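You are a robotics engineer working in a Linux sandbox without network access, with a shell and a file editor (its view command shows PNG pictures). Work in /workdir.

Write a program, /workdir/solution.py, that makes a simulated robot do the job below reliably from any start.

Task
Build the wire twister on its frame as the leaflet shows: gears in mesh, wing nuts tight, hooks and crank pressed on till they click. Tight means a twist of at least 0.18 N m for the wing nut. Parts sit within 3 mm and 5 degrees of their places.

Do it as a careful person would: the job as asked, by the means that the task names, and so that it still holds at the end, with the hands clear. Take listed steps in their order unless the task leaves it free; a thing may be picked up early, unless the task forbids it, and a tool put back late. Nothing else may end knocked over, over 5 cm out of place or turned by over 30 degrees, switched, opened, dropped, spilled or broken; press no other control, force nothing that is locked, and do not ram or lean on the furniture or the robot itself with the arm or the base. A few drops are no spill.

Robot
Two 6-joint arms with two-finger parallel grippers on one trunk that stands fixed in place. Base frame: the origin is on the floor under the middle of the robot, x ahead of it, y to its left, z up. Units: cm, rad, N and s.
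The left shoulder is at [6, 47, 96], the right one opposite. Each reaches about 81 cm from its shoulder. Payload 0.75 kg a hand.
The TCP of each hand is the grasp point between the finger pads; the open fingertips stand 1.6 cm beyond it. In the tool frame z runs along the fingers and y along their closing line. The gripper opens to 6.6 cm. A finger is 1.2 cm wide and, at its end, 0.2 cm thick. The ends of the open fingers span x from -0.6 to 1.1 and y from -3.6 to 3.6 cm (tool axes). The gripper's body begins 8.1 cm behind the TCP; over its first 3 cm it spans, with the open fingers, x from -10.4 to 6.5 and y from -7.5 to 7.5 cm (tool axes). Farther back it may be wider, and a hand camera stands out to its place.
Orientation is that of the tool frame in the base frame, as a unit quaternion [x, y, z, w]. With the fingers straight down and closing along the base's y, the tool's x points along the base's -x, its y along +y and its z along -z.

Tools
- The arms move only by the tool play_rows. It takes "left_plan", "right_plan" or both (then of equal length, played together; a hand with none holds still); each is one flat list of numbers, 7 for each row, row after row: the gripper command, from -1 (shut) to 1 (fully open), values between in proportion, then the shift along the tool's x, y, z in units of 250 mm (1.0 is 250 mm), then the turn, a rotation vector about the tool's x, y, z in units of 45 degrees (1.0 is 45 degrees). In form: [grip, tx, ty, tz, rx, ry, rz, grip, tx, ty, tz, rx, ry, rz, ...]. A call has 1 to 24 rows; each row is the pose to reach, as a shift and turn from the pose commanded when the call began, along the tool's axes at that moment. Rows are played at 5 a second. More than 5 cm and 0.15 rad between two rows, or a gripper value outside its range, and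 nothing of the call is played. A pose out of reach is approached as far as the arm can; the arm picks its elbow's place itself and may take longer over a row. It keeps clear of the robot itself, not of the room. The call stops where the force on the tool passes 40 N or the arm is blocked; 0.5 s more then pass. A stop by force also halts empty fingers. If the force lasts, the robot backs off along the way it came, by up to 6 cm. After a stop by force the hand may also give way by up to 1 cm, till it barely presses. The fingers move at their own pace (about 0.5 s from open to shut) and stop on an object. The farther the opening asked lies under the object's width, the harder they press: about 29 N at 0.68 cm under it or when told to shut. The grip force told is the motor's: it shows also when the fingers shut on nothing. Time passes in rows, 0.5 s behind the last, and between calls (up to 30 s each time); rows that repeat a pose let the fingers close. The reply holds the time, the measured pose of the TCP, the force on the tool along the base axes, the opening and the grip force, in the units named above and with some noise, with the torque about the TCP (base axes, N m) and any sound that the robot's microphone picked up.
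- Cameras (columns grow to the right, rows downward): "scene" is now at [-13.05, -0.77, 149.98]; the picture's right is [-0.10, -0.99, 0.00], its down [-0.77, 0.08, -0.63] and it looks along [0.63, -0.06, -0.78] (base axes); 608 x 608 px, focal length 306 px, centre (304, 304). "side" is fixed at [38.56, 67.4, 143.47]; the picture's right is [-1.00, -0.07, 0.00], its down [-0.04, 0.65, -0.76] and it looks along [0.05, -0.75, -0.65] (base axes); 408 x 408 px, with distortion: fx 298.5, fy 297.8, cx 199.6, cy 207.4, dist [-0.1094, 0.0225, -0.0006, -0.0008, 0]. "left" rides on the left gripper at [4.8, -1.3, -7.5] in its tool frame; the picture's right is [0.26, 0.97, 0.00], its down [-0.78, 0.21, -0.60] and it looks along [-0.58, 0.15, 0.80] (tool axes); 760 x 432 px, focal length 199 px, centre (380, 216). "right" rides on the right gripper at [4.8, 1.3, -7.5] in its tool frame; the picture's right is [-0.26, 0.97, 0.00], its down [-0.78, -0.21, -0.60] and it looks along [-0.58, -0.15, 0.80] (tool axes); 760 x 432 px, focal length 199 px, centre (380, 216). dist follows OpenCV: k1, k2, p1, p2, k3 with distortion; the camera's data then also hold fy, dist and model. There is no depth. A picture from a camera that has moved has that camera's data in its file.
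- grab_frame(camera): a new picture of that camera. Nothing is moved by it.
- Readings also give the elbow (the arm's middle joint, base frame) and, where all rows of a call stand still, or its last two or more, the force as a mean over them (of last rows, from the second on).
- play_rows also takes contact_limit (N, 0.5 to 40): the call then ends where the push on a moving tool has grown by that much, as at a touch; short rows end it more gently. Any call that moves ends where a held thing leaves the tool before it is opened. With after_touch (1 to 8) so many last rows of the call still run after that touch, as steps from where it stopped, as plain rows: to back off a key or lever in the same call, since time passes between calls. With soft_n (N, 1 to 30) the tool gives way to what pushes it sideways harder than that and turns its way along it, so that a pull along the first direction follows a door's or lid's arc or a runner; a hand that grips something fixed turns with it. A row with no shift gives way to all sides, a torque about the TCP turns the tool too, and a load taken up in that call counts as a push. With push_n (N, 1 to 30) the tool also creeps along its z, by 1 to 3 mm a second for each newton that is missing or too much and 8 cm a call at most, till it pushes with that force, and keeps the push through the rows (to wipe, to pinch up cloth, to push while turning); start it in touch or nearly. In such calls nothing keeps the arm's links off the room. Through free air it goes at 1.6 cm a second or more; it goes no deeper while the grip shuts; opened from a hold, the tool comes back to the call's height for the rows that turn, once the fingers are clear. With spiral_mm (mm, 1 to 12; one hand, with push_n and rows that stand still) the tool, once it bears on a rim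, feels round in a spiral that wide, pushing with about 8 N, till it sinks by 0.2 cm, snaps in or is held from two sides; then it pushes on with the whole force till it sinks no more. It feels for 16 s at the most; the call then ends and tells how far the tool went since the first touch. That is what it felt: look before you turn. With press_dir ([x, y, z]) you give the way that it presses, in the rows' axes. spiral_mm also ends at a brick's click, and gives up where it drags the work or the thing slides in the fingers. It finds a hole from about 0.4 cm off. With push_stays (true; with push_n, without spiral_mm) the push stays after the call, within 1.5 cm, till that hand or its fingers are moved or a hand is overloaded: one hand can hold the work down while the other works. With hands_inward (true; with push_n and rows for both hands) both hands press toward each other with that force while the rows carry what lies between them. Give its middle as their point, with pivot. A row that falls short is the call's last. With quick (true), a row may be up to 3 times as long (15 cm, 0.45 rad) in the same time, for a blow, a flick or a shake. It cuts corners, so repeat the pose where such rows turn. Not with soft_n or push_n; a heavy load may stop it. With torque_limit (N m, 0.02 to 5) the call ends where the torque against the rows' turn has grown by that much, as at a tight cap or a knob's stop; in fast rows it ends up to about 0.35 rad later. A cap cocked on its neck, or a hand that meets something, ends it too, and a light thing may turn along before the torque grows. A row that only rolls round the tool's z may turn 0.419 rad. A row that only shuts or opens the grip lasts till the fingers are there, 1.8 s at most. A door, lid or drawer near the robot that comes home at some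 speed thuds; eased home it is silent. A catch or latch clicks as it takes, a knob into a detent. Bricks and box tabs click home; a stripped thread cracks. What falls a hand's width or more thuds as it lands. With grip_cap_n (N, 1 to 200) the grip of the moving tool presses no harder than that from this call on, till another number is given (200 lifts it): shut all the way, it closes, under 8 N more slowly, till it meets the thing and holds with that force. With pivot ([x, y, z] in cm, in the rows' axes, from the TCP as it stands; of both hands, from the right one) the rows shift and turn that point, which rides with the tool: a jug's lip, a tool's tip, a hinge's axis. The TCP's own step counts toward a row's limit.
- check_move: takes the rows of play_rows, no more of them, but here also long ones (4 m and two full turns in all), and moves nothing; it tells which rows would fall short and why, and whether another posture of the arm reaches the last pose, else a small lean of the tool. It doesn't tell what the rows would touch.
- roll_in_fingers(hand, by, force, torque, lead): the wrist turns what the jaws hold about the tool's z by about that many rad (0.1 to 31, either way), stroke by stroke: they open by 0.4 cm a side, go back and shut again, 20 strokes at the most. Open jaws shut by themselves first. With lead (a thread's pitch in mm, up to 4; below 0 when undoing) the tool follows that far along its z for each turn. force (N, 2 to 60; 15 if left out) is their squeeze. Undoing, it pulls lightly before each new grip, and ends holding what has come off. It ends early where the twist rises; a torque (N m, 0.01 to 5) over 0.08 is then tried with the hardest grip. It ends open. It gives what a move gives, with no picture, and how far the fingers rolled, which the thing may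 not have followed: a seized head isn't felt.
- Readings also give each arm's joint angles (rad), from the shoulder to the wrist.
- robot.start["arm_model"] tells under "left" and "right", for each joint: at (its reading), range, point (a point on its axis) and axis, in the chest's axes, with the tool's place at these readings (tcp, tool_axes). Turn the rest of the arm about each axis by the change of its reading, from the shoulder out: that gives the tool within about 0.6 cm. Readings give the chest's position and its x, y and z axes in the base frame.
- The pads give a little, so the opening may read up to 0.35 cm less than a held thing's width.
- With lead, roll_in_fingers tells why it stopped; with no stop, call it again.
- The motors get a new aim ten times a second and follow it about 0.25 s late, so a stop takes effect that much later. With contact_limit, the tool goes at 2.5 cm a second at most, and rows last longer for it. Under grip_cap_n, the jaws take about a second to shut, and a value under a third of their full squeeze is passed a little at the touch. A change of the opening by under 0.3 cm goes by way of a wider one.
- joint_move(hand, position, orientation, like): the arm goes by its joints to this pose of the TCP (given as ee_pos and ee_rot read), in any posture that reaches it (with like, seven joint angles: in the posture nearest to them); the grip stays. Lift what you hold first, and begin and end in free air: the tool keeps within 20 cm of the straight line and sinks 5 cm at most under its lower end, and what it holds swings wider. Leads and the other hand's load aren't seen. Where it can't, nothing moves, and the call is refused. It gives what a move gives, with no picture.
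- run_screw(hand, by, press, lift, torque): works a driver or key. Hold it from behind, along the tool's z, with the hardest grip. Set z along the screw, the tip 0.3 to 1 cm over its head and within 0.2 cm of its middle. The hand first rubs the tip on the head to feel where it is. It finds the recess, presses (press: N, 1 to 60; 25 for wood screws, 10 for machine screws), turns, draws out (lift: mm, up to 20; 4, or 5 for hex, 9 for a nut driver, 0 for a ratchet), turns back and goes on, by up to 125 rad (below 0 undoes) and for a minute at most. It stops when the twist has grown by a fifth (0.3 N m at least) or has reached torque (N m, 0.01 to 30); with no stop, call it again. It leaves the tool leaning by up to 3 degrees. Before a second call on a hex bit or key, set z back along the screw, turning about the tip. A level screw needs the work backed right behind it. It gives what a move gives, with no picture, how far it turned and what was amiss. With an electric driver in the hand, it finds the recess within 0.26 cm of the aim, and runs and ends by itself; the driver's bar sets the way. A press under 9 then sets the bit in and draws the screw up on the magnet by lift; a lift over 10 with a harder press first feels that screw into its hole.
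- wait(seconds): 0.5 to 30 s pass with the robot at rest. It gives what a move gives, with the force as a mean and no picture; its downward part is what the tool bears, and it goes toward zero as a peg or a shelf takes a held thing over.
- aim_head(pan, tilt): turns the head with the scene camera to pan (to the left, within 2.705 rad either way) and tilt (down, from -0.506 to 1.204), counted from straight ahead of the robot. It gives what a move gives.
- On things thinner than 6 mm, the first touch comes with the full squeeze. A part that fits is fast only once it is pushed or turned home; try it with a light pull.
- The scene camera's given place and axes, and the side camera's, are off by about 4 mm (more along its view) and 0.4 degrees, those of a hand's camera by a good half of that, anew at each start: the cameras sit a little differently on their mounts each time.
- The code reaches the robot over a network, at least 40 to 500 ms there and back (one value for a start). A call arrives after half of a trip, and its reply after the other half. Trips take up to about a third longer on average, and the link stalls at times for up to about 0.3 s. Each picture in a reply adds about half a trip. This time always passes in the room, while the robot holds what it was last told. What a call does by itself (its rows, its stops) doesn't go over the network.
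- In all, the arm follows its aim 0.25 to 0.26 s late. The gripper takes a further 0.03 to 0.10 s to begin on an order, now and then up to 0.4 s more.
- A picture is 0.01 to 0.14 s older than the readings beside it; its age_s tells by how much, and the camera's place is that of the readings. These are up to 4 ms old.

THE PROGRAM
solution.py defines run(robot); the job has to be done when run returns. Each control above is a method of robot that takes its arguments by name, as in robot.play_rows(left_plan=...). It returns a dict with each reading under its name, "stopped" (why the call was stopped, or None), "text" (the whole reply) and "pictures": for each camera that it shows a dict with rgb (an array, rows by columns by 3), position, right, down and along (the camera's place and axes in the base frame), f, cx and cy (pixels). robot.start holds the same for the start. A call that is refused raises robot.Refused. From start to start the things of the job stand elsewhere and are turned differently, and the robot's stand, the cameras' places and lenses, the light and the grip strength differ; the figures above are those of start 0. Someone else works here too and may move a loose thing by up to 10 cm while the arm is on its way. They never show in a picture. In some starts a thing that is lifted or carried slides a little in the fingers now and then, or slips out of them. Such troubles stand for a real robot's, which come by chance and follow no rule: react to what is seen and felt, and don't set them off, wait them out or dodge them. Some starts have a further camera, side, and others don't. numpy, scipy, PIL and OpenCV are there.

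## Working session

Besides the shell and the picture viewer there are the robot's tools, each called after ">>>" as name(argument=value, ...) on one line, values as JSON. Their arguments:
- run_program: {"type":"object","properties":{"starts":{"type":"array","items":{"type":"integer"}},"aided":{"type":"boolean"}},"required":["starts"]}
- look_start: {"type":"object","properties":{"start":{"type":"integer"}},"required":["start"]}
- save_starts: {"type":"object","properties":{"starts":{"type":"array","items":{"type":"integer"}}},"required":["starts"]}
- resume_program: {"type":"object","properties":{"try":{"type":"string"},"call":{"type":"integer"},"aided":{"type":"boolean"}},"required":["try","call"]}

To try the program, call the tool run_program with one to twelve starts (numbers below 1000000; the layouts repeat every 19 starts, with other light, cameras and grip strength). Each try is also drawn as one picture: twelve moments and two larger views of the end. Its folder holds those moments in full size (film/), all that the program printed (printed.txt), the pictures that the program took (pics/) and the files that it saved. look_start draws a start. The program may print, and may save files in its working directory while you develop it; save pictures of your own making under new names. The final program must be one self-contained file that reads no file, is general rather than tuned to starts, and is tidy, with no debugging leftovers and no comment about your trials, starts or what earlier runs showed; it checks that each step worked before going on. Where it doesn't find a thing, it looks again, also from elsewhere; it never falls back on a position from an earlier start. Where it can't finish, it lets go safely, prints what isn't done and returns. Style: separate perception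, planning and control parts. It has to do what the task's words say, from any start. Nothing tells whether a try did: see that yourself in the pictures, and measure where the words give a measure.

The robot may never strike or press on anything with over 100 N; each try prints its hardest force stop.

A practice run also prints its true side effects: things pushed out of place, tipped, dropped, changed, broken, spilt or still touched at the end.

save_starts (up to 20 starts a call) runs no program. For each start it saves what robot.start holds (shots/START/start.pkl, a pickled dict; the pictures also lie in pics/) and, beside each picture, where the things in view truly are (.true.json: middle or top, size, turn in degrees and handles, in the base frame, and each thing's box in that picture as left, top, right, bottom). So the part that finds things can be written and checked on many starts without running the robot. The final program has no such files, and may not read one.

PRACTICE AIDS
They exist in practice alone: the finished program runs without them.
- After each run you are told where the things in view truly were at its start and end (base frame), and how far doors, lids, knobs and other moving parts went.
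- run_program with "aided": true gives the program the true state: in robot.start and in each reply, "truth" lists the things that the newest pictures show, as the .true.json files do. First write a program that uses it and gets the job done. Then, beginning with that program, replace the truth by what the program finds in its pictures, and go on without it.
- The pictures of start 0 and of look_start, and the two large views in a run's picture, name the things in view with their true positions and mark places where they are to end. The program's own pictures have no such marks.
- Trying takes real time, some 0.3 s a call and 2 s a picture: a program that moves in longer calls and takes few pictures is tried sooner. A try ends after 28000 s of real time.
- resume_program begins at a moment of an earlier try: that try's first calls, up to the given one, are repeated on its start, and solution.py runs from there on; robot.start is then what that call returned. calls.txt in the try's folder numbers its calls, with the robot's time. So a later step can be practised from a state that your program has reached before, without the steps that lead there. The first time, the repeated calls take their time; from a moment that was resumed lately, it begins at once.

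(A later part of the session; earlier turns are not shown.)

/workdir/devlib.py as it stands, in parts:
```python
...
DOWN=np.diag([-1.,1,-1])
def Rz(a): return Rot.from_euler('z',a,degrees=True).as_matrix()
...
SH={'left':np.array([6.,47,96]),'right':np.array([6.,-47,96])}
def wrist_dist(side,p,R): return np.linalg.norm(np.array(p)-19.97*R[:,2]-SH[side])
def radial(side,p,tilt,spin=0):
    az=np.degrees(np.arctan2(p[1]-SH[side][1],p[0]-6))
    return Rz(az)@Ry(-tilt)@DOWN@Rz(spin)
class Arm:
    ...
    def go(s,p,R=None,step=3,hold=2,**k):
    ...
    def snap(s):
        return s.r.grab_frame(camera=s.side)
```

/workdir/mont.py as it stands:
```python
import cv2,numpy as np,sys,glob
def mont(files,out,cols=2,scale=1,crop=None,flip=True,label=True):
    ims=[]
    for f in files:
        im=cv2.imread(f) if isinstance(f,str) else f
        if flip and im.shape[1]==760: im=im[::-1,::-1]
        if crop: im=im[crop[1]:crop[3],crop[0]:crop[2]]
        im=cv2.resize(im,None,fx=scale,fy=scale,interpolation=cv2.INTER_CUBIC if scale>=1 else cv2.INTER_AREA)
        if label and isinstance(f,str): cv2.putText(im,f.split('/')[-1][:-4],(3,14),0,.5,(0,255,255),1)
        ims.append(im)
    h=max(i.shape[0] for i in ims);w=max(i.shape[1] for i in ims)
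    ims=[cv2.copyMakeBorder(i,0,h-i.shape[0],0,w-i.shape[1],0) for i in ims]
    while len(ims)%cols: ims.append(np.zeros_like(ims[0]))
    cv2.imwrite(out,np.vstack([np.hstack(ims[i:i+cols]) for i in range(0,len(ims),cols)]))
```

View /workdir/v/b.png

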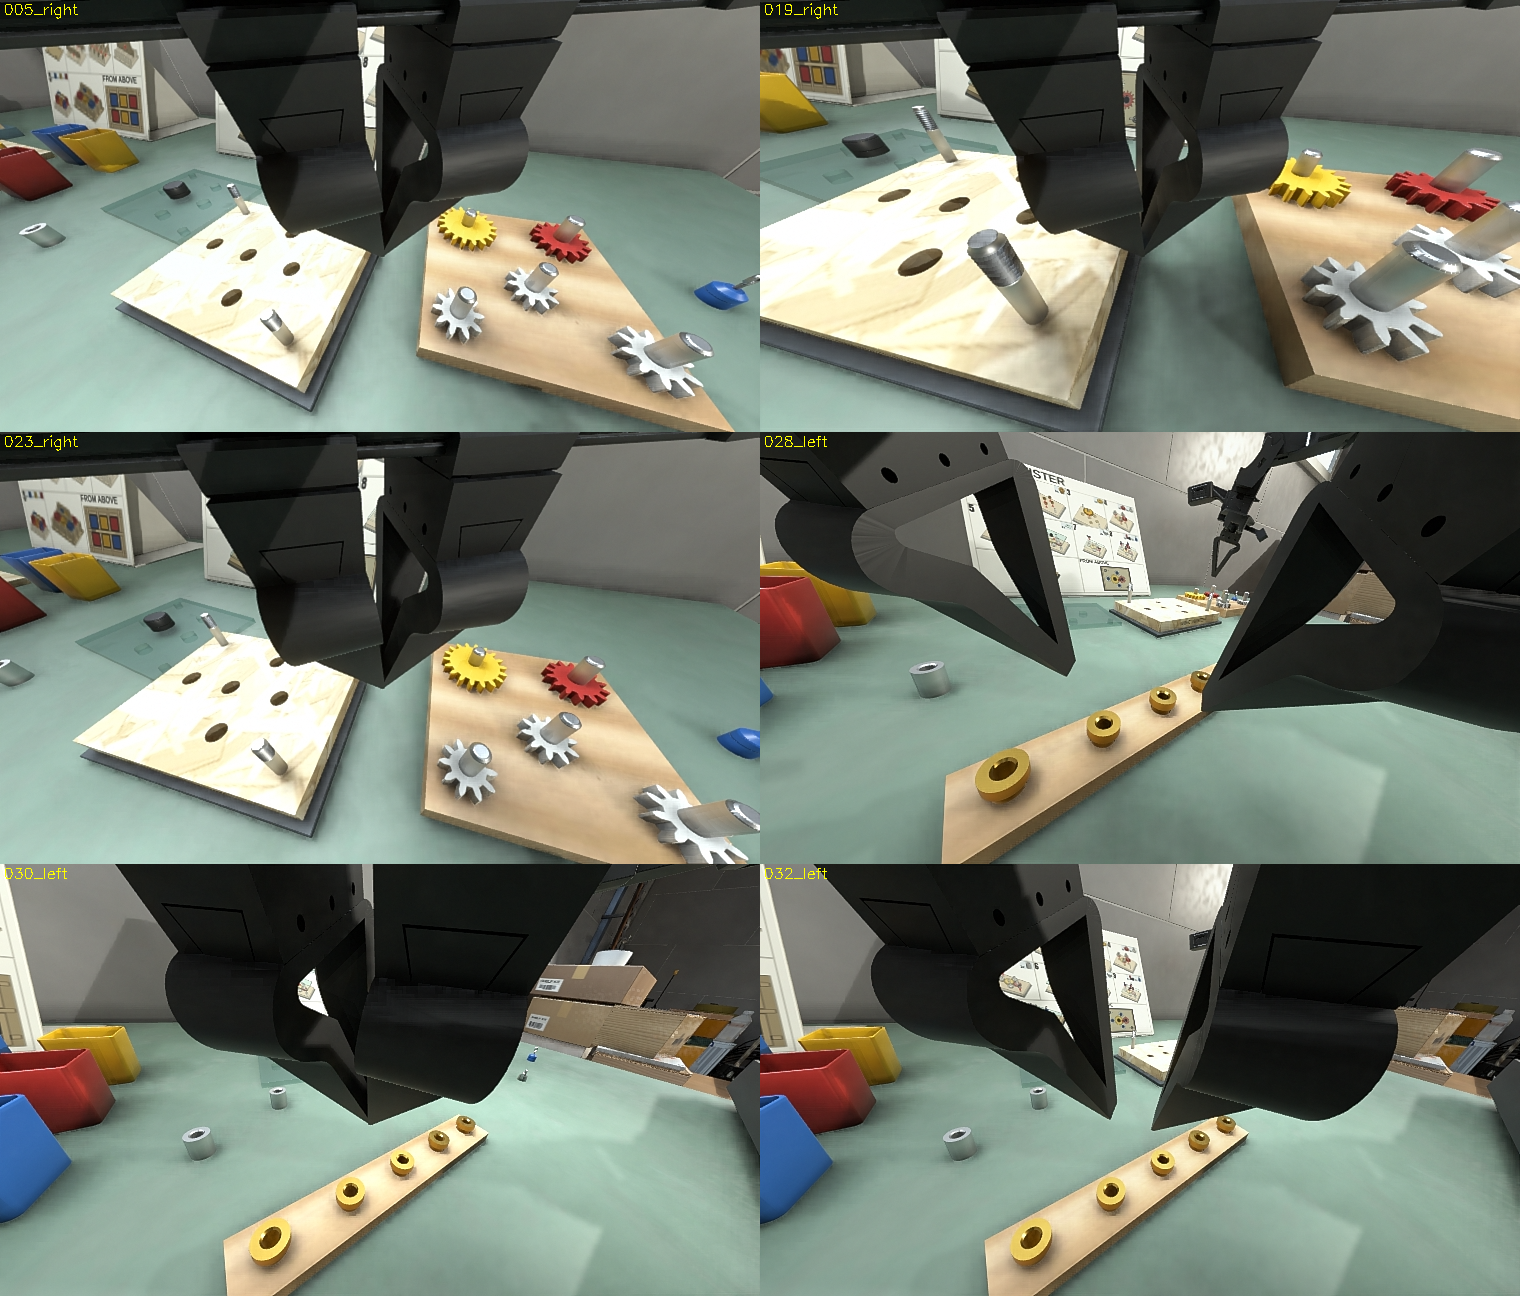

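```bash
cd /workdir
cat >> devlib.py <<'E'
def rz(a): c,s=np.cos(a),np.sin(a); return np.array([[c,-s,0],[s,c,0],[0,0,1]])
def ry(a): c,s=np.cos(a),np.sin(a); return np.array([[c,0,s],[0,1,0],[-s,0,c]])
def fk(side,q):
    A=rz(q[0]);B=A@ry(q[1]+q[2]);R=B@rz(q[3])@ry(q[4])@rz(q[5])
    return SH[side]+A@ry(q[1])@[5.95,0,30]+30*B[:,2]+19.97*R[:,2],R
def ik(side,p,R):
    w=np.array(p)-19.97*R[:,2]-SH[side];q0=np.arctan2(w[1],w[0]);r=np.hypot(w[0],w[1]);d=np.hypot(r,w[2])
    L=np.hypot(5.95,30);o=np.arctan2(5.95,30)
    e=np.arccos(np.clip((d*d-L*L-900)/(60*L),-1,1))
    a=np.arctan2(r,w[2])-np.arctan2(30*np.sin(e),L+30*np.cos(e))
    q1=a-o;q2=e+o
    M=(rz(q0)@ry(q1+q2)).T@R
    return np.array([q0,q1,q2,np.arctan2(M[1,2],M[0,2]),np.arccos(np.clip(M[2,2],-1,1)),np.arctan2(M[2,1],-M[2,0])])
def qread(side,r):
    q=np.array(r[side+'_joint angles'])[[0,1,3,4,5,6]]
    return q*([1]*6 if side=='right' else [-1,1,1,-1,1,-1])
E
cat > prog.py <<'E'
LOG=[]
def rec(A,tag,pic):
    d={k:v for k,v in A.last.items() if k not in('pictures','text')}
    d.update(side=A.side,tag=tag,cp=A.p.copy(),cR=A.R.copy())
    if pic:
        g=A.snap();p=g['pictures'][A.side]
        d['pic']={k:v for k,v in p.items() if k!='rgb'}
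        d['n']=sum(1 for x in LOG if 'pic' in x and x['side']==A.side)+1
        d['gkeys']=list(g)
    LOG.append(d)
def run(robot):
    Arm.show=lambda s:None
    L=Arm(robot,'left');R=Arm(robot,'right')
    rng=np.random.default_rng(0)
    L.go([35,35,100],DOWN);R.go([35,-35,100],DOWN)
    for A,sg,c in((R,-1,[57,-3,89]),(L,1,[57,-5,89])):
        A.g=-.9
        A.go([45,sg*20,95],radial(A.side,[45,sg*20],15))
        A.go(c,radial(A.side,c,38));rec(A,'start',1)
        q0=ik(A.side,A.p,A.R)
        seq=list(range(1,11))+list(range(9,-11,-1))+list(range(-9,1))
        for i,k in enumerate(seq):
            q=q0+k*0.004*np.array([1,1,-1,-1,1,1])
            A.go(*fk(A.side,q),hold=0);rec(A,'step',i%2)
        for i in range(3):
            A.last=robot.wait(seconds=3);rec(A,'wait',0)
        for i in range(24):
            p=np.array([57,-4,86])+rng.uniform(-1,1,3)*[5,5,2.5]
            for t in range(100):
                Rm=Rz(rng.uniform(-25,25))@radial(A.side,p,rng.uniform(5,55),rng.uniform(-20,20))
                if 50<wrist_dist(A.side,p,Rm)<59.5: break
            else: continue
            A.go(p,Rm);rec(A,'rand',1)
        A.go([45,sg*20,95],radial(A.side,[45,sg*20],15))
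        A.go([35,sg*35,100],DOWN)
    pickle.dump(LOG,open('log.pkl','wb'))
E
cat devlib.py prog.py > solution.py
```

```text
(no output)
```

>>> run_program(starts=[0,2,7])

```text
start 0: the program crashed; ended at 126 s after 119 calls; force stops 0; side effects: none; picture: runs/006_start0/film.png
truly, at the start (base frame, cm): flanged bush middle [35.6, 25.4, 75.5], turned -86.0 degrees; flanged bush middle [36.0, 20.4, 75.5], turned -86.0 degrees; flanged bush middle [36.4, 15.5, 75.5], turned -86.0 degrees; flanged bush middle [36.7, 10.5, 75.5], turned -86.0 degrees; flanged bush middle [37.1, 5.5, 75.5], turned -86.0 degrees; large gear middle [67.1, -22.8, 76.6], turned -85.0 degrees; small gear middle [57.2, -22.3, 77.0], turned -85.0 degrees; small gear middle [61.1, -27.8, 77.0], turned -85.0 degrees; small gear middle [58.2, -33.8, 77.0], turned -85.0 degrees; crank gear middle [67.8, -31.6, 77.0], turned -85.0 degrees; spacer sleeve middle [46.9, 29.6, 75.1], turned -109.0 degrees; spacer sleeve middle [51.8, 22.5, 75.1], turned -58.0 degrees; gear cover middle [62.8, 15.4, 75.2], turned -93.0 degrees; wing nut middle [42.2, -22.3, 75.0], turned -79.0 degrees; wing nut middle [46.2, -18.9, 75.0], turned -93.0 degrees; wire hook middle [47.6, -40.6, 76.1], turned -94.0 degrees
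truly, at the end (base frame, cm): flanged bush middle [35.6, 25.4, 75.5], turned -86.0 degrees; flanged bush middle [36.0, 20.4, 75.5], turned -86.0 degrees; flanged bush middle [36.4, 15.5, 75.5], turned -86.0 degrees; flanged bush middle [36.7, 10.5, 75.5], turned -86.0 degrees; flanged bush middle [37.1, 5.5, 75.5], turned -86.0 degrees; large gear middle [67.1, -22.8, 76.6], turned -85.0 degrees; small gear middle [57.2, -22.3, 77.0], turned -85.0 degrees; small gear middle [61.1, -27.8, 77.0], turned -85.0 degrees; small gear middle [58.2, -33.8, 77.0], turned -85.0 degrees; crank gear middle [67.8, -31.6, 77.0], turned -85.0 degrees; spacer sleeve middle [46.9, 29.6, 75.1], turned -109.0 degrees; spacer sleeve middle [51.8, 22.5, 75.1], turned -58.0 degrees; gear cover middle [62.8, 15.4, 75.2], turned -93.0 degrees; wing nut middle [42.2, -22.3, 75.0], turned -79.0 degrees; wing nut middle [46.2, -18.9, 75.0], turned -93.0 degrees; wire hook middle [47.6, -40.6, 76.1], turned -94.0 degrees
Traceback (most recent call last):
  File "solution.py", line 74, in run
    A.go(c,radial(A.side,c,38));rec(A,'start',1)
    ~~~~^^^^^^^^^^^^^^^^^^^^^^^
  File "solution.py", line 22, in go
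    assert wrist_dist(s.side,p,R)<60.3,(p,wrist_dist(s.side,p,R))
           ^^^^^^^^^^^^^^^^^^^^^^^^^^^
AssertionError: (array([57., -5., 89.]), np.float64(61.16780703061947))

start 2: the program crashed; ended at 149 s after 119 calls; force stops 0; side effects: none; picture: runs/006_start2/film.png
truly, at the start (base frame, cm): flanged bush middle [35.9, 26.0, 75.5], turned -80.0 degrees; flanged bush middle [36.8, 21.1, 75.5], turned -80.0 degrees; flanged bush middle [37.6, 16.2, 75.5], turned -80.0 degrees; flanged bush middle [38.5, 11.2, 75.5], turned -80.0 degrees; flanged bush middle [39.4, 6.3, 75.5], turned -80.0 degrees; large gear middle [66.8, -22.1, 76.6], turned -89.0 degrees; small gear middle [57.0, -20.8, 77.0], turned -89.0 degrees; small gear middle [60.4, -26.5, 77.0], turned -89.0 degrees; small gear middle [57.1, -32.4, 77.0], turned -89.0 degrees; crank gear middle [66.9, -30.9, 77.0], turned -89.0 degrees; spacer sleeve middle [48.8, 28.0, 75.1], turned -67.0 degrees; spacer sleeve middle [52.0, 24.1, 75.1], turned -69.0 degrees; gear cover middle [65.6, 15.9, 75.2], turned -102.0 degrees; wing nut middle [41.8, -15.8, 75.0], turned -50.0 degrees; wing nut middle [42.0, -30.8, 75.0], turned -152.0 degrees; wire hook middle [49.3, -41.9, 76.1], turned -117.0 degrees
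truly, at the end (base frame, cm): flanged bush middle [35.9, 26.0, 75.5], turned -80.0 degrees; flanged bush middle [36.8, 21.1, 75.5], turned -80.0 degrees; flanged bush middle [37.6, 16.2, 75.5], turned -80.0 degrees; flanged bush middle [38.5, 11.2, 75.5], turned -80.0 degrees; flanged bush middle [39.4, 6.3, 75.5], turned -80.0 degrees; large gear middle [66.8, -22.1, 76.6], turned -89.0 degrees; small gear middle [57.0, -20.8, 77.0], turned -89.0 degrees; small gear middle [60.4, -26.5, 77.0], turned -89.0 degrees; small gear middle [57.1, -32.4, 77.0], turned -89.0 degrees; crank gear middle [66.9, -30.9, 77.0], turned -89.0 degrees; spacer sleeve middle [48.8, 28.0, 75.1], turned -67.0 degrees; spacer sleeve middle [52.0, 24.1, 75.1], turned -69.0 degrees; gear cover middle [65.6, 15.9, 75.2], turned -102.0 degrees; wing nut middle [41.8, -15.8, 75.0], turned -50.0 degrees; wing nut middle [42.0, -30.8, 75.0], turned -152.0 degrees; wire hook middle [49.3, -41.9, 76.1], turned -117.0 degrees
Traceback (most recent call last):
  File "solution.py", line 74, in run
    A.go(c,radial(A.side,c,38));rec(A,'start',1)
    ~~~~^^^^^^^^^^^^^^^^^^^^^^^
  File "solution.py", line 22, in go
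    assert wrist_dist(s.side,p,R)<60.3,(p,wrist_dist(s.side,p,R))
           ^^^^^^^^^^^^^^^^^^^^^^^^^^^
AssertionError: (array([57., -5., 89.]), np.float64(61.16780703061947))

start 7: the program crashed; ended at 178 s after 119 calls; force stops 0; side effects: none; picture: runs/006_start7/film.png
truly, at the start (base frame, cm): flanged bush middle [40.8, 27.3, 75.5], turned -92.0 degrees; flanged bush middle [40.6, 22.3, 75.5], turned -92.0 degrees; flanged bush middle [40.4, 17.3, 75.5], turned -92.0 degrees; flanged bush middle [40.2, 12.3, 75.5], turned -92.0 degrees; flanged bush middle [40.0, 7.3, 75.5], turned -92.0 degrees; large gear middle [65.6, -22.6, 76.6], turned -98.0 degrees; small gear middle [56.1, -19.9, 77.0], turned -98.0 degrees; small gear middle [58.7, -26.1, 77.0], turned -98.0 degrees; small gear middle [54.5, -31.4, 77.0], turned -98.0 degrees; crank gear middle [64.4, -31.3, 77.0], turned -98.0 degrees; spacer sleeve middle [47.7, 23.2, 75.1], turned -53.0 degrees; spacer sleeve middle [47.1, 15.6, 75.1], turned -90.0 degrees; gear cover middle [61.4, 16.8, 75.2], turned -96.0 degrees; wing nut middle [42.3, -22.2, 75.0], turned -64.0 degrees; wing nut middle [35.9, -16.9, 75.0], turned -110.0 degrees; wire hook middle [43.6, -33.8, 76.1], turned -86.0 degrees
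truly, at the end (base frame, cm): flanged bush middle [40.8, 27.3, 75.5], turned -92.0 degrees; flanged bush middle [40.6, 22.3, 75.5], turned -92.0 degrees; flanged bush middle [40.4, 17.3, 75.5], turned -92.0 degrees; flanged bush middle [40.2, 12.3, 75.5], turned -92.0 degrees; flanged bush middle [40.0, 7.3, 75.5], turned -92.0 degrees; large gear middle [65.6, -22.6, 76.6], turned -98.0 degrees; small gear middle [56.1, -19.9, 77.0], turned -98.0 degrees; small gear middle [58.7, -26.1, 77.0], turned -98.0 degrees; small gear middle [54.5, -31.4, 77.0], turned -98.0 degrees; crank gear middle [64.4, -31.3, 77.0], turned -98.0 degrees; spacer sleeve middle [47.7, 23.2, 75.1], turned -53.0 degrees; spacer sleeve middle [47.1, 15.6, 75.1], turned -90.0 degrees; gear cover middle [61.4, 16.8, 75.2], turned -96.0 degrees; wing nut middle [42.3, -22.2, 75.0], turned -64.0 degrees; wing nut middle [35.9, -16.9, 75.0], turned -110.0 degrees; wire hook middle [43.6, -33.8, 76.1], turned -86.0 degrees
Traceback (most recent call last):
  File "solution.py", line 74, in run
    A.go(c,radial(A.side,c,38));rec(A,'start',1)
    ~~~~^^^^^^^^^^^^^^^^^^^^^^^
  File "solution.py", line 22, in go
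    assert wrist_dist(s.side,p,R)<60.3,(p,wrist_dist(s.side,p,R))
           ^^^^^^^^^^^^^^^^^^^^^^^^^^^
AssertionError: (array([57., -5., 89.]), np.float64(61.16780703061947))
```

```bash
cd /workdir; cat > /tmp/a.py <<'E'
import sys;sys.path.insert(0,'/workdir')
from devlib import *
np.set_printoptions(precision=1,suppress=True,linewidth=200)
for st in (0,2):
  L=pickle.load(open(f'runs/006_start{st}/log.pkl','rb'))
  print(L[0]['gkeys'])
  for side in ('right',):
    for i,d in enumerate(L):
        if d['side']!=side: continue
        if st and d['tag']=='rand': continue
        if st and i%2: continue
        qc=ik(side,d['cp'],d['cR']);q=qread(side,d)
        print(d['tag'],(q-qc)*1000,(fk(side,q)[0]-d[side+'_ee_pos'])*10,np.degrees(qc) if d['tag']!='step' else '')
E
python3 /tmp/a.py
```

```text
Traceback (most recent call last):
  File "/tmp/a.py", line 5, in <module>
    L=pickle.load(open(f'runs/006_start{st}/log.pkl','rb'))
                  ~~~~^^^^^^^^^^^^^^^^^^^^^^^^^^^^^^^^^^^^
FileNotFoundError: [Errno 2] No such file or directory: 'runs/006_start0/log.pkl'
```

```bash
cd /workdir && sed -i 's/radial(A.side,c,38)/radial(A.side,c,38 if sg<0 else 52)/; s/^def run(robot):/def run(robot):\n    try: main(robot)\n    finally: pickle.dump(LOG,open("log.pkl","wb"))\ndef main(robot):/' prog.py && cat devlib.py prog.py > solution.py && sed -i 's/006_/007_/' /tmp/a.py
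```

```text
(no output)
```

>>> run_program(starts=[0,2])

```text
start 0: the program ran to its end; ended at 233 s after 232 calls; force stops 0; side effects: none; picture: runs/007_start0/film.png
truly, at the start (base frame, cm): flanged bush middle [35.6, 25.4, 75.5], turned -86.0 degrees; flanged bush middle [36.0, 20.4, 75.5], turned -86.0 degrees; flanged bush middle [36.4, 15.5, 75.5], turned -86.0 degrees; flanged bush middle [36.7, 10.5, 75.5], turned -86.0 degrees; flanged bush middle [37.1, 5.5, 75.5], turned -86.0 degrees; large gear middle [67.1, -22.8, 76.6], turned -85.0 degrees; small gear middle [57.2, -22.3, 77.0], turned -85.0 degrees; small gear middle [61.1, -27.8, 77.0], turned -85.0 degrees; small gear middle [58.2, -33.8, 77.0], turned -85.0 degrees; crank gear middle [67.8, -31.6, 77.0], turned -85.0 degrees; spacer sleeve middle [46.9, 29.6, 75.1], turned -109.0 degrees; spacer sleeve middle [51.8, 22.5, 75.1], turned -58.0 degrees; gear cover middle [62.8, 15.4, 75.2], turned -93.0 degrees; wing nut middle [42.2, -22.3, 75.0], turned -79.0 degrees; wing nut middle [46.2, -18.9, 75.0], turned -93.0 degrees; wire hook middle [47.6, -40.6, 76.1], turned -94.0 degrees
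truly, at the end (base frame, cm): flanged bush middle [35.6, 25.4, 75.5], turned -86.0 degrees; flanged bush middle [36.0, 20.4, 75.5], turned -86.0 degrees; flanged bush middle [36.4, 15.5, 75.5], turned -86.0 degrees; flanged bush middle [36.7, 10.5, 75.5], turned -86.0 degrees; flanged bush middle [37.1, 5.5, 75.5], turned -86.0 degrees; large gear middle [67.1, -22.8, 76.6], turned -85.0 degrees; small gear middle [57.2, -22.3, 77.0], turned -85.0 degrees; small gear middle [61.1, -27.8, 77.0], turned -85.0 degrees; small gear middle [58.2, -33.8, 77.0], turned -85.0 degrees; crank gear middle [67.8, -31.6, 77.0], turned -85.0 degrees; spacer sleeve middle [46.9, 29.6, 75.1], turned -109.0 degrees; spacer sleeve middle [51.8, 22.5, 75.1], turned -58.0 degrees; gear cover middle [62.8, 15.4, 75.2], turned -93.0 degrees; wing nut middle [42.2, -22.3, 75.0], turned -79.0 degrees; wing nut middle [46.2, -18.9, 75.0], turned -93.0 degrees; wire hook middle [47.6, -40.6, 76.1], turned -94.0 degrees

start 2: the program ran to its end; ended at 282 s after 232 calls; force stops 0; side effects: none; picture: runs/007_start2/film.png
truly, at the start (base frame, cm): flanged bush middle [35.9, 26.0, 75.5], turned -80.0 degrees; flanged bush middle [36.8, 21.1, 75.5], turned -80.0 degrees; flanged bush middle [37.6, 16.2, 75.5], turned -80.0 degrees; flanged bush middle [38.5, 11.2, 75.5], turned -80.0 degrees; flanged bush middle [39.4, 6.3, 75.5], turned -80.0 degrees; large gear middle [66.8, -22.1, 76.6], turned -89.0 degrees; small gear middle [57.0, -20.8, 77.0], turned -89.0 degrees; small gear middle [60.4, -26.5, 77.0], turned -89.0 degrees; small gear middle [57.1, -32.4, 77.0], turned -89.0 degrees; crank gear middle [66.9, -30.9, 77.0], turned -89.0 degrees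; spacer sleeve middle [48.8, 28.0, 75.1], turned -67.0 degrees; spacer sleeve middle [52.0, 24.1, 75.1], turned -69.0 degrees; gear cover middle [65.6, 15.9, 75.2], turned -102.0 degrees; wing nut middle [41.8, -15.8, 75.0], turned -50.0 degrees; wing nut middle [42.0, -30.8, 75.0], turned -152.0 degrees; wire hook middle [49.3, -41.9, 76.1], turned -117.0 degrees
truly, at the end (base frame, cm): flanged bush middle [35.9, 26.0, 75.5], turned -80.0 degrees; flanged bush middle [36.8, 21.1, 75.5], turned -80.0 degrees; flanged bush middle [37.6, 16.2, 75.5], turned -80.0 degrees; flanged bush middle [38.5, 11.2, 75.5], turned -80.0 degrees; flanged bush middle [39.4, 6.3, 75.5], turned -80.0 degrees; large gear middle [66.8, -22.1, 76.6], turned -89.0 degrees; small gear middle [57.0, -20.8, 77.0], turned -89.0 degrees; small gear middle [60.4, -26.5, 77.0], turned -89.0 degrees; small gear middle [57.1, -32.4, 77.0], turned -89.0 degrees; crank gear middle [66.9, -30.9, 77.0], turned -89.0 degrees; spacer sleeve middle [48.8, 28.0, 75.1], turned -67.0 degrees; spacer sleeve middle [52.0, 24.1, 75.1], turned -69.0 degrees; gear cover middle [65.6, 15.9, 75.2], turned -102.0 degrees; wing nut middle [41.8, -15.8, 75.0], turned -50.0 degrees; wing nut middle [42.0, -30.8, 75.0], turned -152.0 degrees; wire hook middle [49.3, -41.9, 76.1], turned -117.0 degrees
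```

```bash
cd /workdir; python3 /tmp/a.py
```

```text
['stopped', 'text', 'taken', 'pictures']
start [ -2.8   4.4  17.9 -17.    9.3   3. ] [-0.7  0.1 -0. ] [40.8 47.  57.3 -0.  37.7  0. ]
step [ -5.8   3.4  19.9 -13.    2.3  -1. ] [ 0.1 -0.6 -0. ] 
step [ -2.8   6.4  14.9 -23.    5.3   8. ] [-0.1  0.   0.1] 
step [ -2.8   6.4  15.9 -23.    1.3   7. ] [-0.4  0.4  0.7] 
step [ -3.8   4.4  19.9 -17.   -4.7   1. ] [-0.5  0.  -0.7] 
step [ -7.8   5.4  19.9 -15.    0.3  -1. ] [-0.2  0.  -0.1] 
step [ -5.8   8.4  16.9 -18.    1.3  -0. ] [-0.2 -0.3 -0.2] 
step [ -4.8   5.4  18.9 -19.   -2.7  -0. ] [-0.3  0.3  0.1] 
step [ -5.8   5.4  22.9 -19.   -8.7   1. ] [-0.2  0.  -0.2] 
step [ -3.8  11.4   7.9 -20.    7.3   6. ] [-0.2  0.3  0.5] 
step [ -4.8   9.4  11.9 -19.    3.3   4. ] [-0.1  0.2  0.3] 
step [ -0.8  13.4   7.9 -20.    7.3   1. ] [-0.1  0.1  0.3] 
step [  3.2  17.4   1.9 -20.    7.3   5. ] [-0.1  0.5  1. ] 
step [  0.2  21.4  -2.1 -21.   13.3   5. ] [0.1 0.2 1.1] 
step [  1.2  27.4  -4.1 -25.    8.3   4. ] [-0.2 -0.2 -0.4] 
step [  1.2  31.4  -6.1 -25.   10.3   6. ] [-0.1  0.1 -0.2] 
step [  0.2  35.4   6.9 -21.    0.3   1. ] [-0.1 -0.1 -0.5] 
step [  0.2  37.4   6.9 -19.    3.3  -2. ] [ 0.1 -0.4 -0. ] 
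step [  4.2  38.4   5.9 -29.    7.3   8. ] [-0.2 -0.  -0.1] 
step [  1.2  40.4   5.9 -29.    4.3  12. ] [ 0.2 -0.8 -0.1] 
step [  5.2  42.4   3.9 -31.    6.3  14. ] [-0.5  0.3  0.2] 
step [  1.2  41.4   6.9 -21.    1.3   2. ] [0.1 0.3 0.2] 
step [  1.2  41.4   3.9 -22.    2.3   3. ] [ 0.5 -0.5  1.1] 
step [  2.2  42.4   5.9 -21.    2.3   5. ] [-0.8  0.5  0.2] 
step [  0.2  44.4   1.9 -21.    8.3   4. ] [ 0.1 -0.1  0.3] 
step [  1.2  43.4   4.9 -15.    3.3  -3. ] [-0.4  0.3  0. ] 
step [  3.2  45.4   1.9 -22.    7.3   7. ] [ 0.4 -0.   0.7] 
step [  2.2  41.4   6.9 -21.   -0.7   2. ] [ 0.  -0.5  0.5] 
step [  4.2  45.4   4.9 -27.    3.3   8. ] [ 0.  -0.7 -0.8] 
step [  3.2  42.4   5.9 -24.    0.3  12. ] [-0.2 -0.1 -0.5] 
step [  2.2  42.4   1.9 -23.    2.3   7. ] [0.2 0.2 0.3] 
step [ -1.8  36.4  12.9 -19.   -1.7   3. ] [-0.2  0.2 -0.4] 
step [ -2.8  31.4  16.9 -29.   -3.7  11. ] [ 0.  -0.1 -0. ] 
step [ -2.8  27.4  18.9 -25.   -0.7   5. ] [-0.3  0.4 -0.3] 
step [ -3.8  23.4  17.9 -21.   -2.7   1. ] [-0.2 -0.  -0.8] 
step [ -3.8  19.4  19.9 -20.   -6.7   6. ] [ 0.1 -0.3 -0.3] 
step [ -4.8  15.4  23.9 -21.   -8.7   2. ] [ 0.2 -0.7 -0.6] 
step [ -4.8  11.4  22.9 -21.   -5.7   5. ] [-0.2 -0.2 -0.5] 
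step [ -7.8   7.4  24.9 -15.   -6.7  -2. ] [-0.1 -0.3 -0.3] 
step [ -4.8  10.4  11.9 -21.   -0.7   4. ] [0.1 0.  0.4] 
step [ -4.8   9.4  13.9 -26.   -2.7   7. ] [-0.2 -0.1 -0.4] 
wait [ -4.8  11.4  11.9 -26.   -2.7   7. ] [ 0.  -0.3 -0.6] [40.8 47.  57.3 -0.  37.7  0. ]
wait [ -2.8  11.4  10.9 -26.   -2.7   7. ] [-0.5  0.6  0.2] [40.8 47.  57.3 -0.  37.7  0. ]
wait [ -2.8  13.4  10.9 -26.   -2.7   7. ] [-0.6  0.3 -0.8] [40.8 47.  57.3 -0.  37.7  0. ]
rand [ -6.    7.5   6.1 -18.6  -2.6   6.9] [-0.2  0.3  0.5] [ 44.1  49.6  66.6 -45.6  30.5  80.2]
rand [ -1.    4.2  17.6 -24.4  -5.4   7.1] [ 0.3 -0.1  0.7] [ 35.6  52.6  55.5  35.2  34.6 -69.7]
rand [ -9.5  35.2  15.5 -25.6  -1.9   9.7] [ 0.6 -0.3  0.6] [ 39.6  44.8  70.1 -40.2  24.1  53.5]
rand [ -1.9   7.6  19.4 -19.4  -2.1   2.1] [-0.   0.1  0. ] [ 45.1  46.9  68.6 -28.   31.4  48.8]
rand [ -0.2   9.5  10.5 -22.5  -2.7   7.6] [ 0.1 -0.1  0.6] [ 33.4  48.7  55.5  26.8  43.5 -37.6]
rand [ -1.2  16.   -7.7 -19.   12.7   2. ] [ 0.1 -0.5  0.3] [ 36.4  55.6  47.5   9.3  46.7 -25.2]
rand [  1.6  16.3  -3.8 -13.3  14.3  -2.2] [-0.4 -0.  -0.4] [44.  56.8 38.3 -5.9 51.8  3.6]
rand [ -3.9  47.8  -7.7 -10.5   4.5  -5.6] [-0.  -0.1  0.4] [ 44.1  47.   68.5 -43.6  27.9  70.3]
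rand [ -3.6  18.7  10.8 -29.1  10.7  17.8] [ 0.1 -0.8 -0.1] [ 48.5  48.6  72.1 -60.6  17.6  66.3]
rand [  1.4  34.8  27.2 -26.1  -5.2   9.6] [-0.2 -0.2  0.5] [44.1 42.3 67.  -4.7 34.9 27.4]
rand [ -5.2  12.7  11.5 -19.1   3.7   1.1] [-0.6  0.  -0.9] [38.5 53.1 50.6 -6.1 34.9 17.4]
rand [ -2.8  38.2  -1.  -27.9  -5.8   6.6] [ 0.3 -0.2  0.2] [ 29.   47.3  68.2  58.1  26.1 -92.1]
rand [ -4.4   9.4  19.5 -12.8  -1.3  -5. ] [ 0.1 -0.6 -1. ] [ 46.   56.9  47.2 -37.9  30.   63.3]
rand [ -3.4  33.4   1.4 -25.9  -7.2   9.7] [-0.1 -0.5 -0.3] [ 34.   51.3  64.2  46.1  21.  -65.9]
rand [ -3.   24.9  10.5 -20.5   3.5   4.4] [ 0.1 -0.3  0.9] [ 45.   47.2  60.2 -30.3  38.7  51.1]
rand [ -1.    8.1  13.4 -19.8  -5.6   1.6] [0.3 0.3 0.6] [41.9 49.3 60.7 11.8 40.8 -5.1]
rand [ -4.9  13.3   6.4 -15.2   5.5  -0.1] [-0.3  0.1 -0.4] [46.1 54.2 49.3 -5.2 50.4 30. ]
rand [ -6.1  42.5   2.1 -17.3   5.5  10.9] [-0.1 -0.1 -0.2] [ 40.3  48.6  61.3 -11.9  37.1  22.3]
rand [ -0.2   3.2  10.9 -25.7  19.7  10.5] [-0.3  0.1  0.3] [ 40.   51.9  59.6 -10.1  23.1  18.2]
rand [ -1.6  33.9   5.  -20.3   3.1   0.7] [-0.6  0.7 -0.1] [ 35.6  50.3  60.9  11.8  22.  -29.1]
rand [ -3.9  34.6   3.2 -57.5   4.5  40. ] [-0.6  0.2 -0.6] [43.4 49.9 70.6 -6.   5.6 17.4]
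rand [  2.9  36.1  24.4 -17.3 -10.7   7.5] [-0.4  0.1 -0.2] [ 36.2  44.9  60.7  15.5  46.9 -36.6]
rand [  0.6   4.   18.2 -28.6   3.4   7.8] [-0.5  0.8  0.4] [ 31.6  54.7  55.   33.3  31.6 -39.6]
rand [  2.1   8.7  24.2 -27.   -9.3   9. ] [-0.4  0.4  0.2] [ 41.8  57.5  46.3 -11.6  26.3  17.1]
['stopped', 'text', 'taken', 'pictures']
start [-1.8  2.4 -5.1  0.  15.3  2. ] [-0.4 -0.1 -0.5] [40.8 47.  57.3 -0.  37.7  0. ]
step [-3.8  5.4 -8.1  5.  12.3 -5. ] [-0.5 -0.1 -0.9] 
step [-3.8  2.4 -8.1  4.  16.3 -2. ] [-0.4 -0.2 -0.6] 
step [ -2.8   4.4 -11.1   5.   13.3  -3. ] [ 0.2 -0.1  0.4] 
step [ 0.2  1.4 -5.1 -6.   9.3  3. ] [-0.6  0.5  0.4] 
step [ -4.8   4.4 -11.1  -2.   13.3  -3. ] [ 0.4 -0.4  1. ] 
step [  3.2  14.4 -19.1  -1.   16.3  -1. ] [-0.5 -0.4 -0.5] 
step [  2.2  22.4 -25.1  -4.   19.3   6. ] [ 0.5 -0.4 -0.2] 
step [  5.2  30.4 -22.1  -7.   20.3   1. ] [-0.7  0.1 -1.2] 
step [  6.2  36.4 -18.1 -11.   17.3   6. ] [-0.2 -0.1 -0.5] 
step [  4.2  39.4 -21.1 -12.   18.3  10. ] [-0.1 -0.3 -0.9] 
step [  3.2  38.4 -20.1  -3.   17.3  -1. ] [-0.4  0.   0.2] 
step [  4.2  37.4 -19.1  -2.   15.3  -1. ] [-0.4 -0.2 -0.2] 
step [  1.2  40.4 -24.1   0.   21.3  -2. ] [ 0.1 -0.6  0.1] 
step [  2.2  38.4 -20.1  -1.   19.3  -3. ] [-0.1 -0.1 -0.2] 
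step [  2.2  37.4 -17.1   0.   15.3   0. ] [-0.2 -0.4 -0.7] 
step [-2.8 25.4 -2.1  6.   8.3 -5. ] [-0.4  0.2 -0.6] 
step [-5.8 16.4  3.9  7.   0.3 -4. ] [ 0.4 -0.8 -0.1] 
step [-0.8  8.4 -0.1 -4.   6.3  4. ] [-0.  -0.1 -0.2] 
step [-0.8  0.4  0.9 -3.   5.3  5. ] [-0.1 -0.4 -0.1] 
step [-1.8 -2.6 -0.1 -2.   2.3 -0. ] [ 0.   0.2 -0.3] 
wait [-1.8 -0.6 -0.1 -3.   2.3 -0. ] [ 0.1 -0.1 -0.4] [40.8 47.  57.3 -0.  37.7  0. ]
```

```bash
cd /workdir
python3 -c "
from mont import *
f=sorted(glob.glob('runs/007_start2/pics/*_right.png'))[1:]
g=sorted(glob.glob('runs/007_start0/pics/*_left.png'))[1:]
print(len(f),len(g))
mont([f[0],f[25],g[3],g[30]],'v/b.png',2,scale=2,crop=(170,170,610,432))"
```

```text
45 44
```

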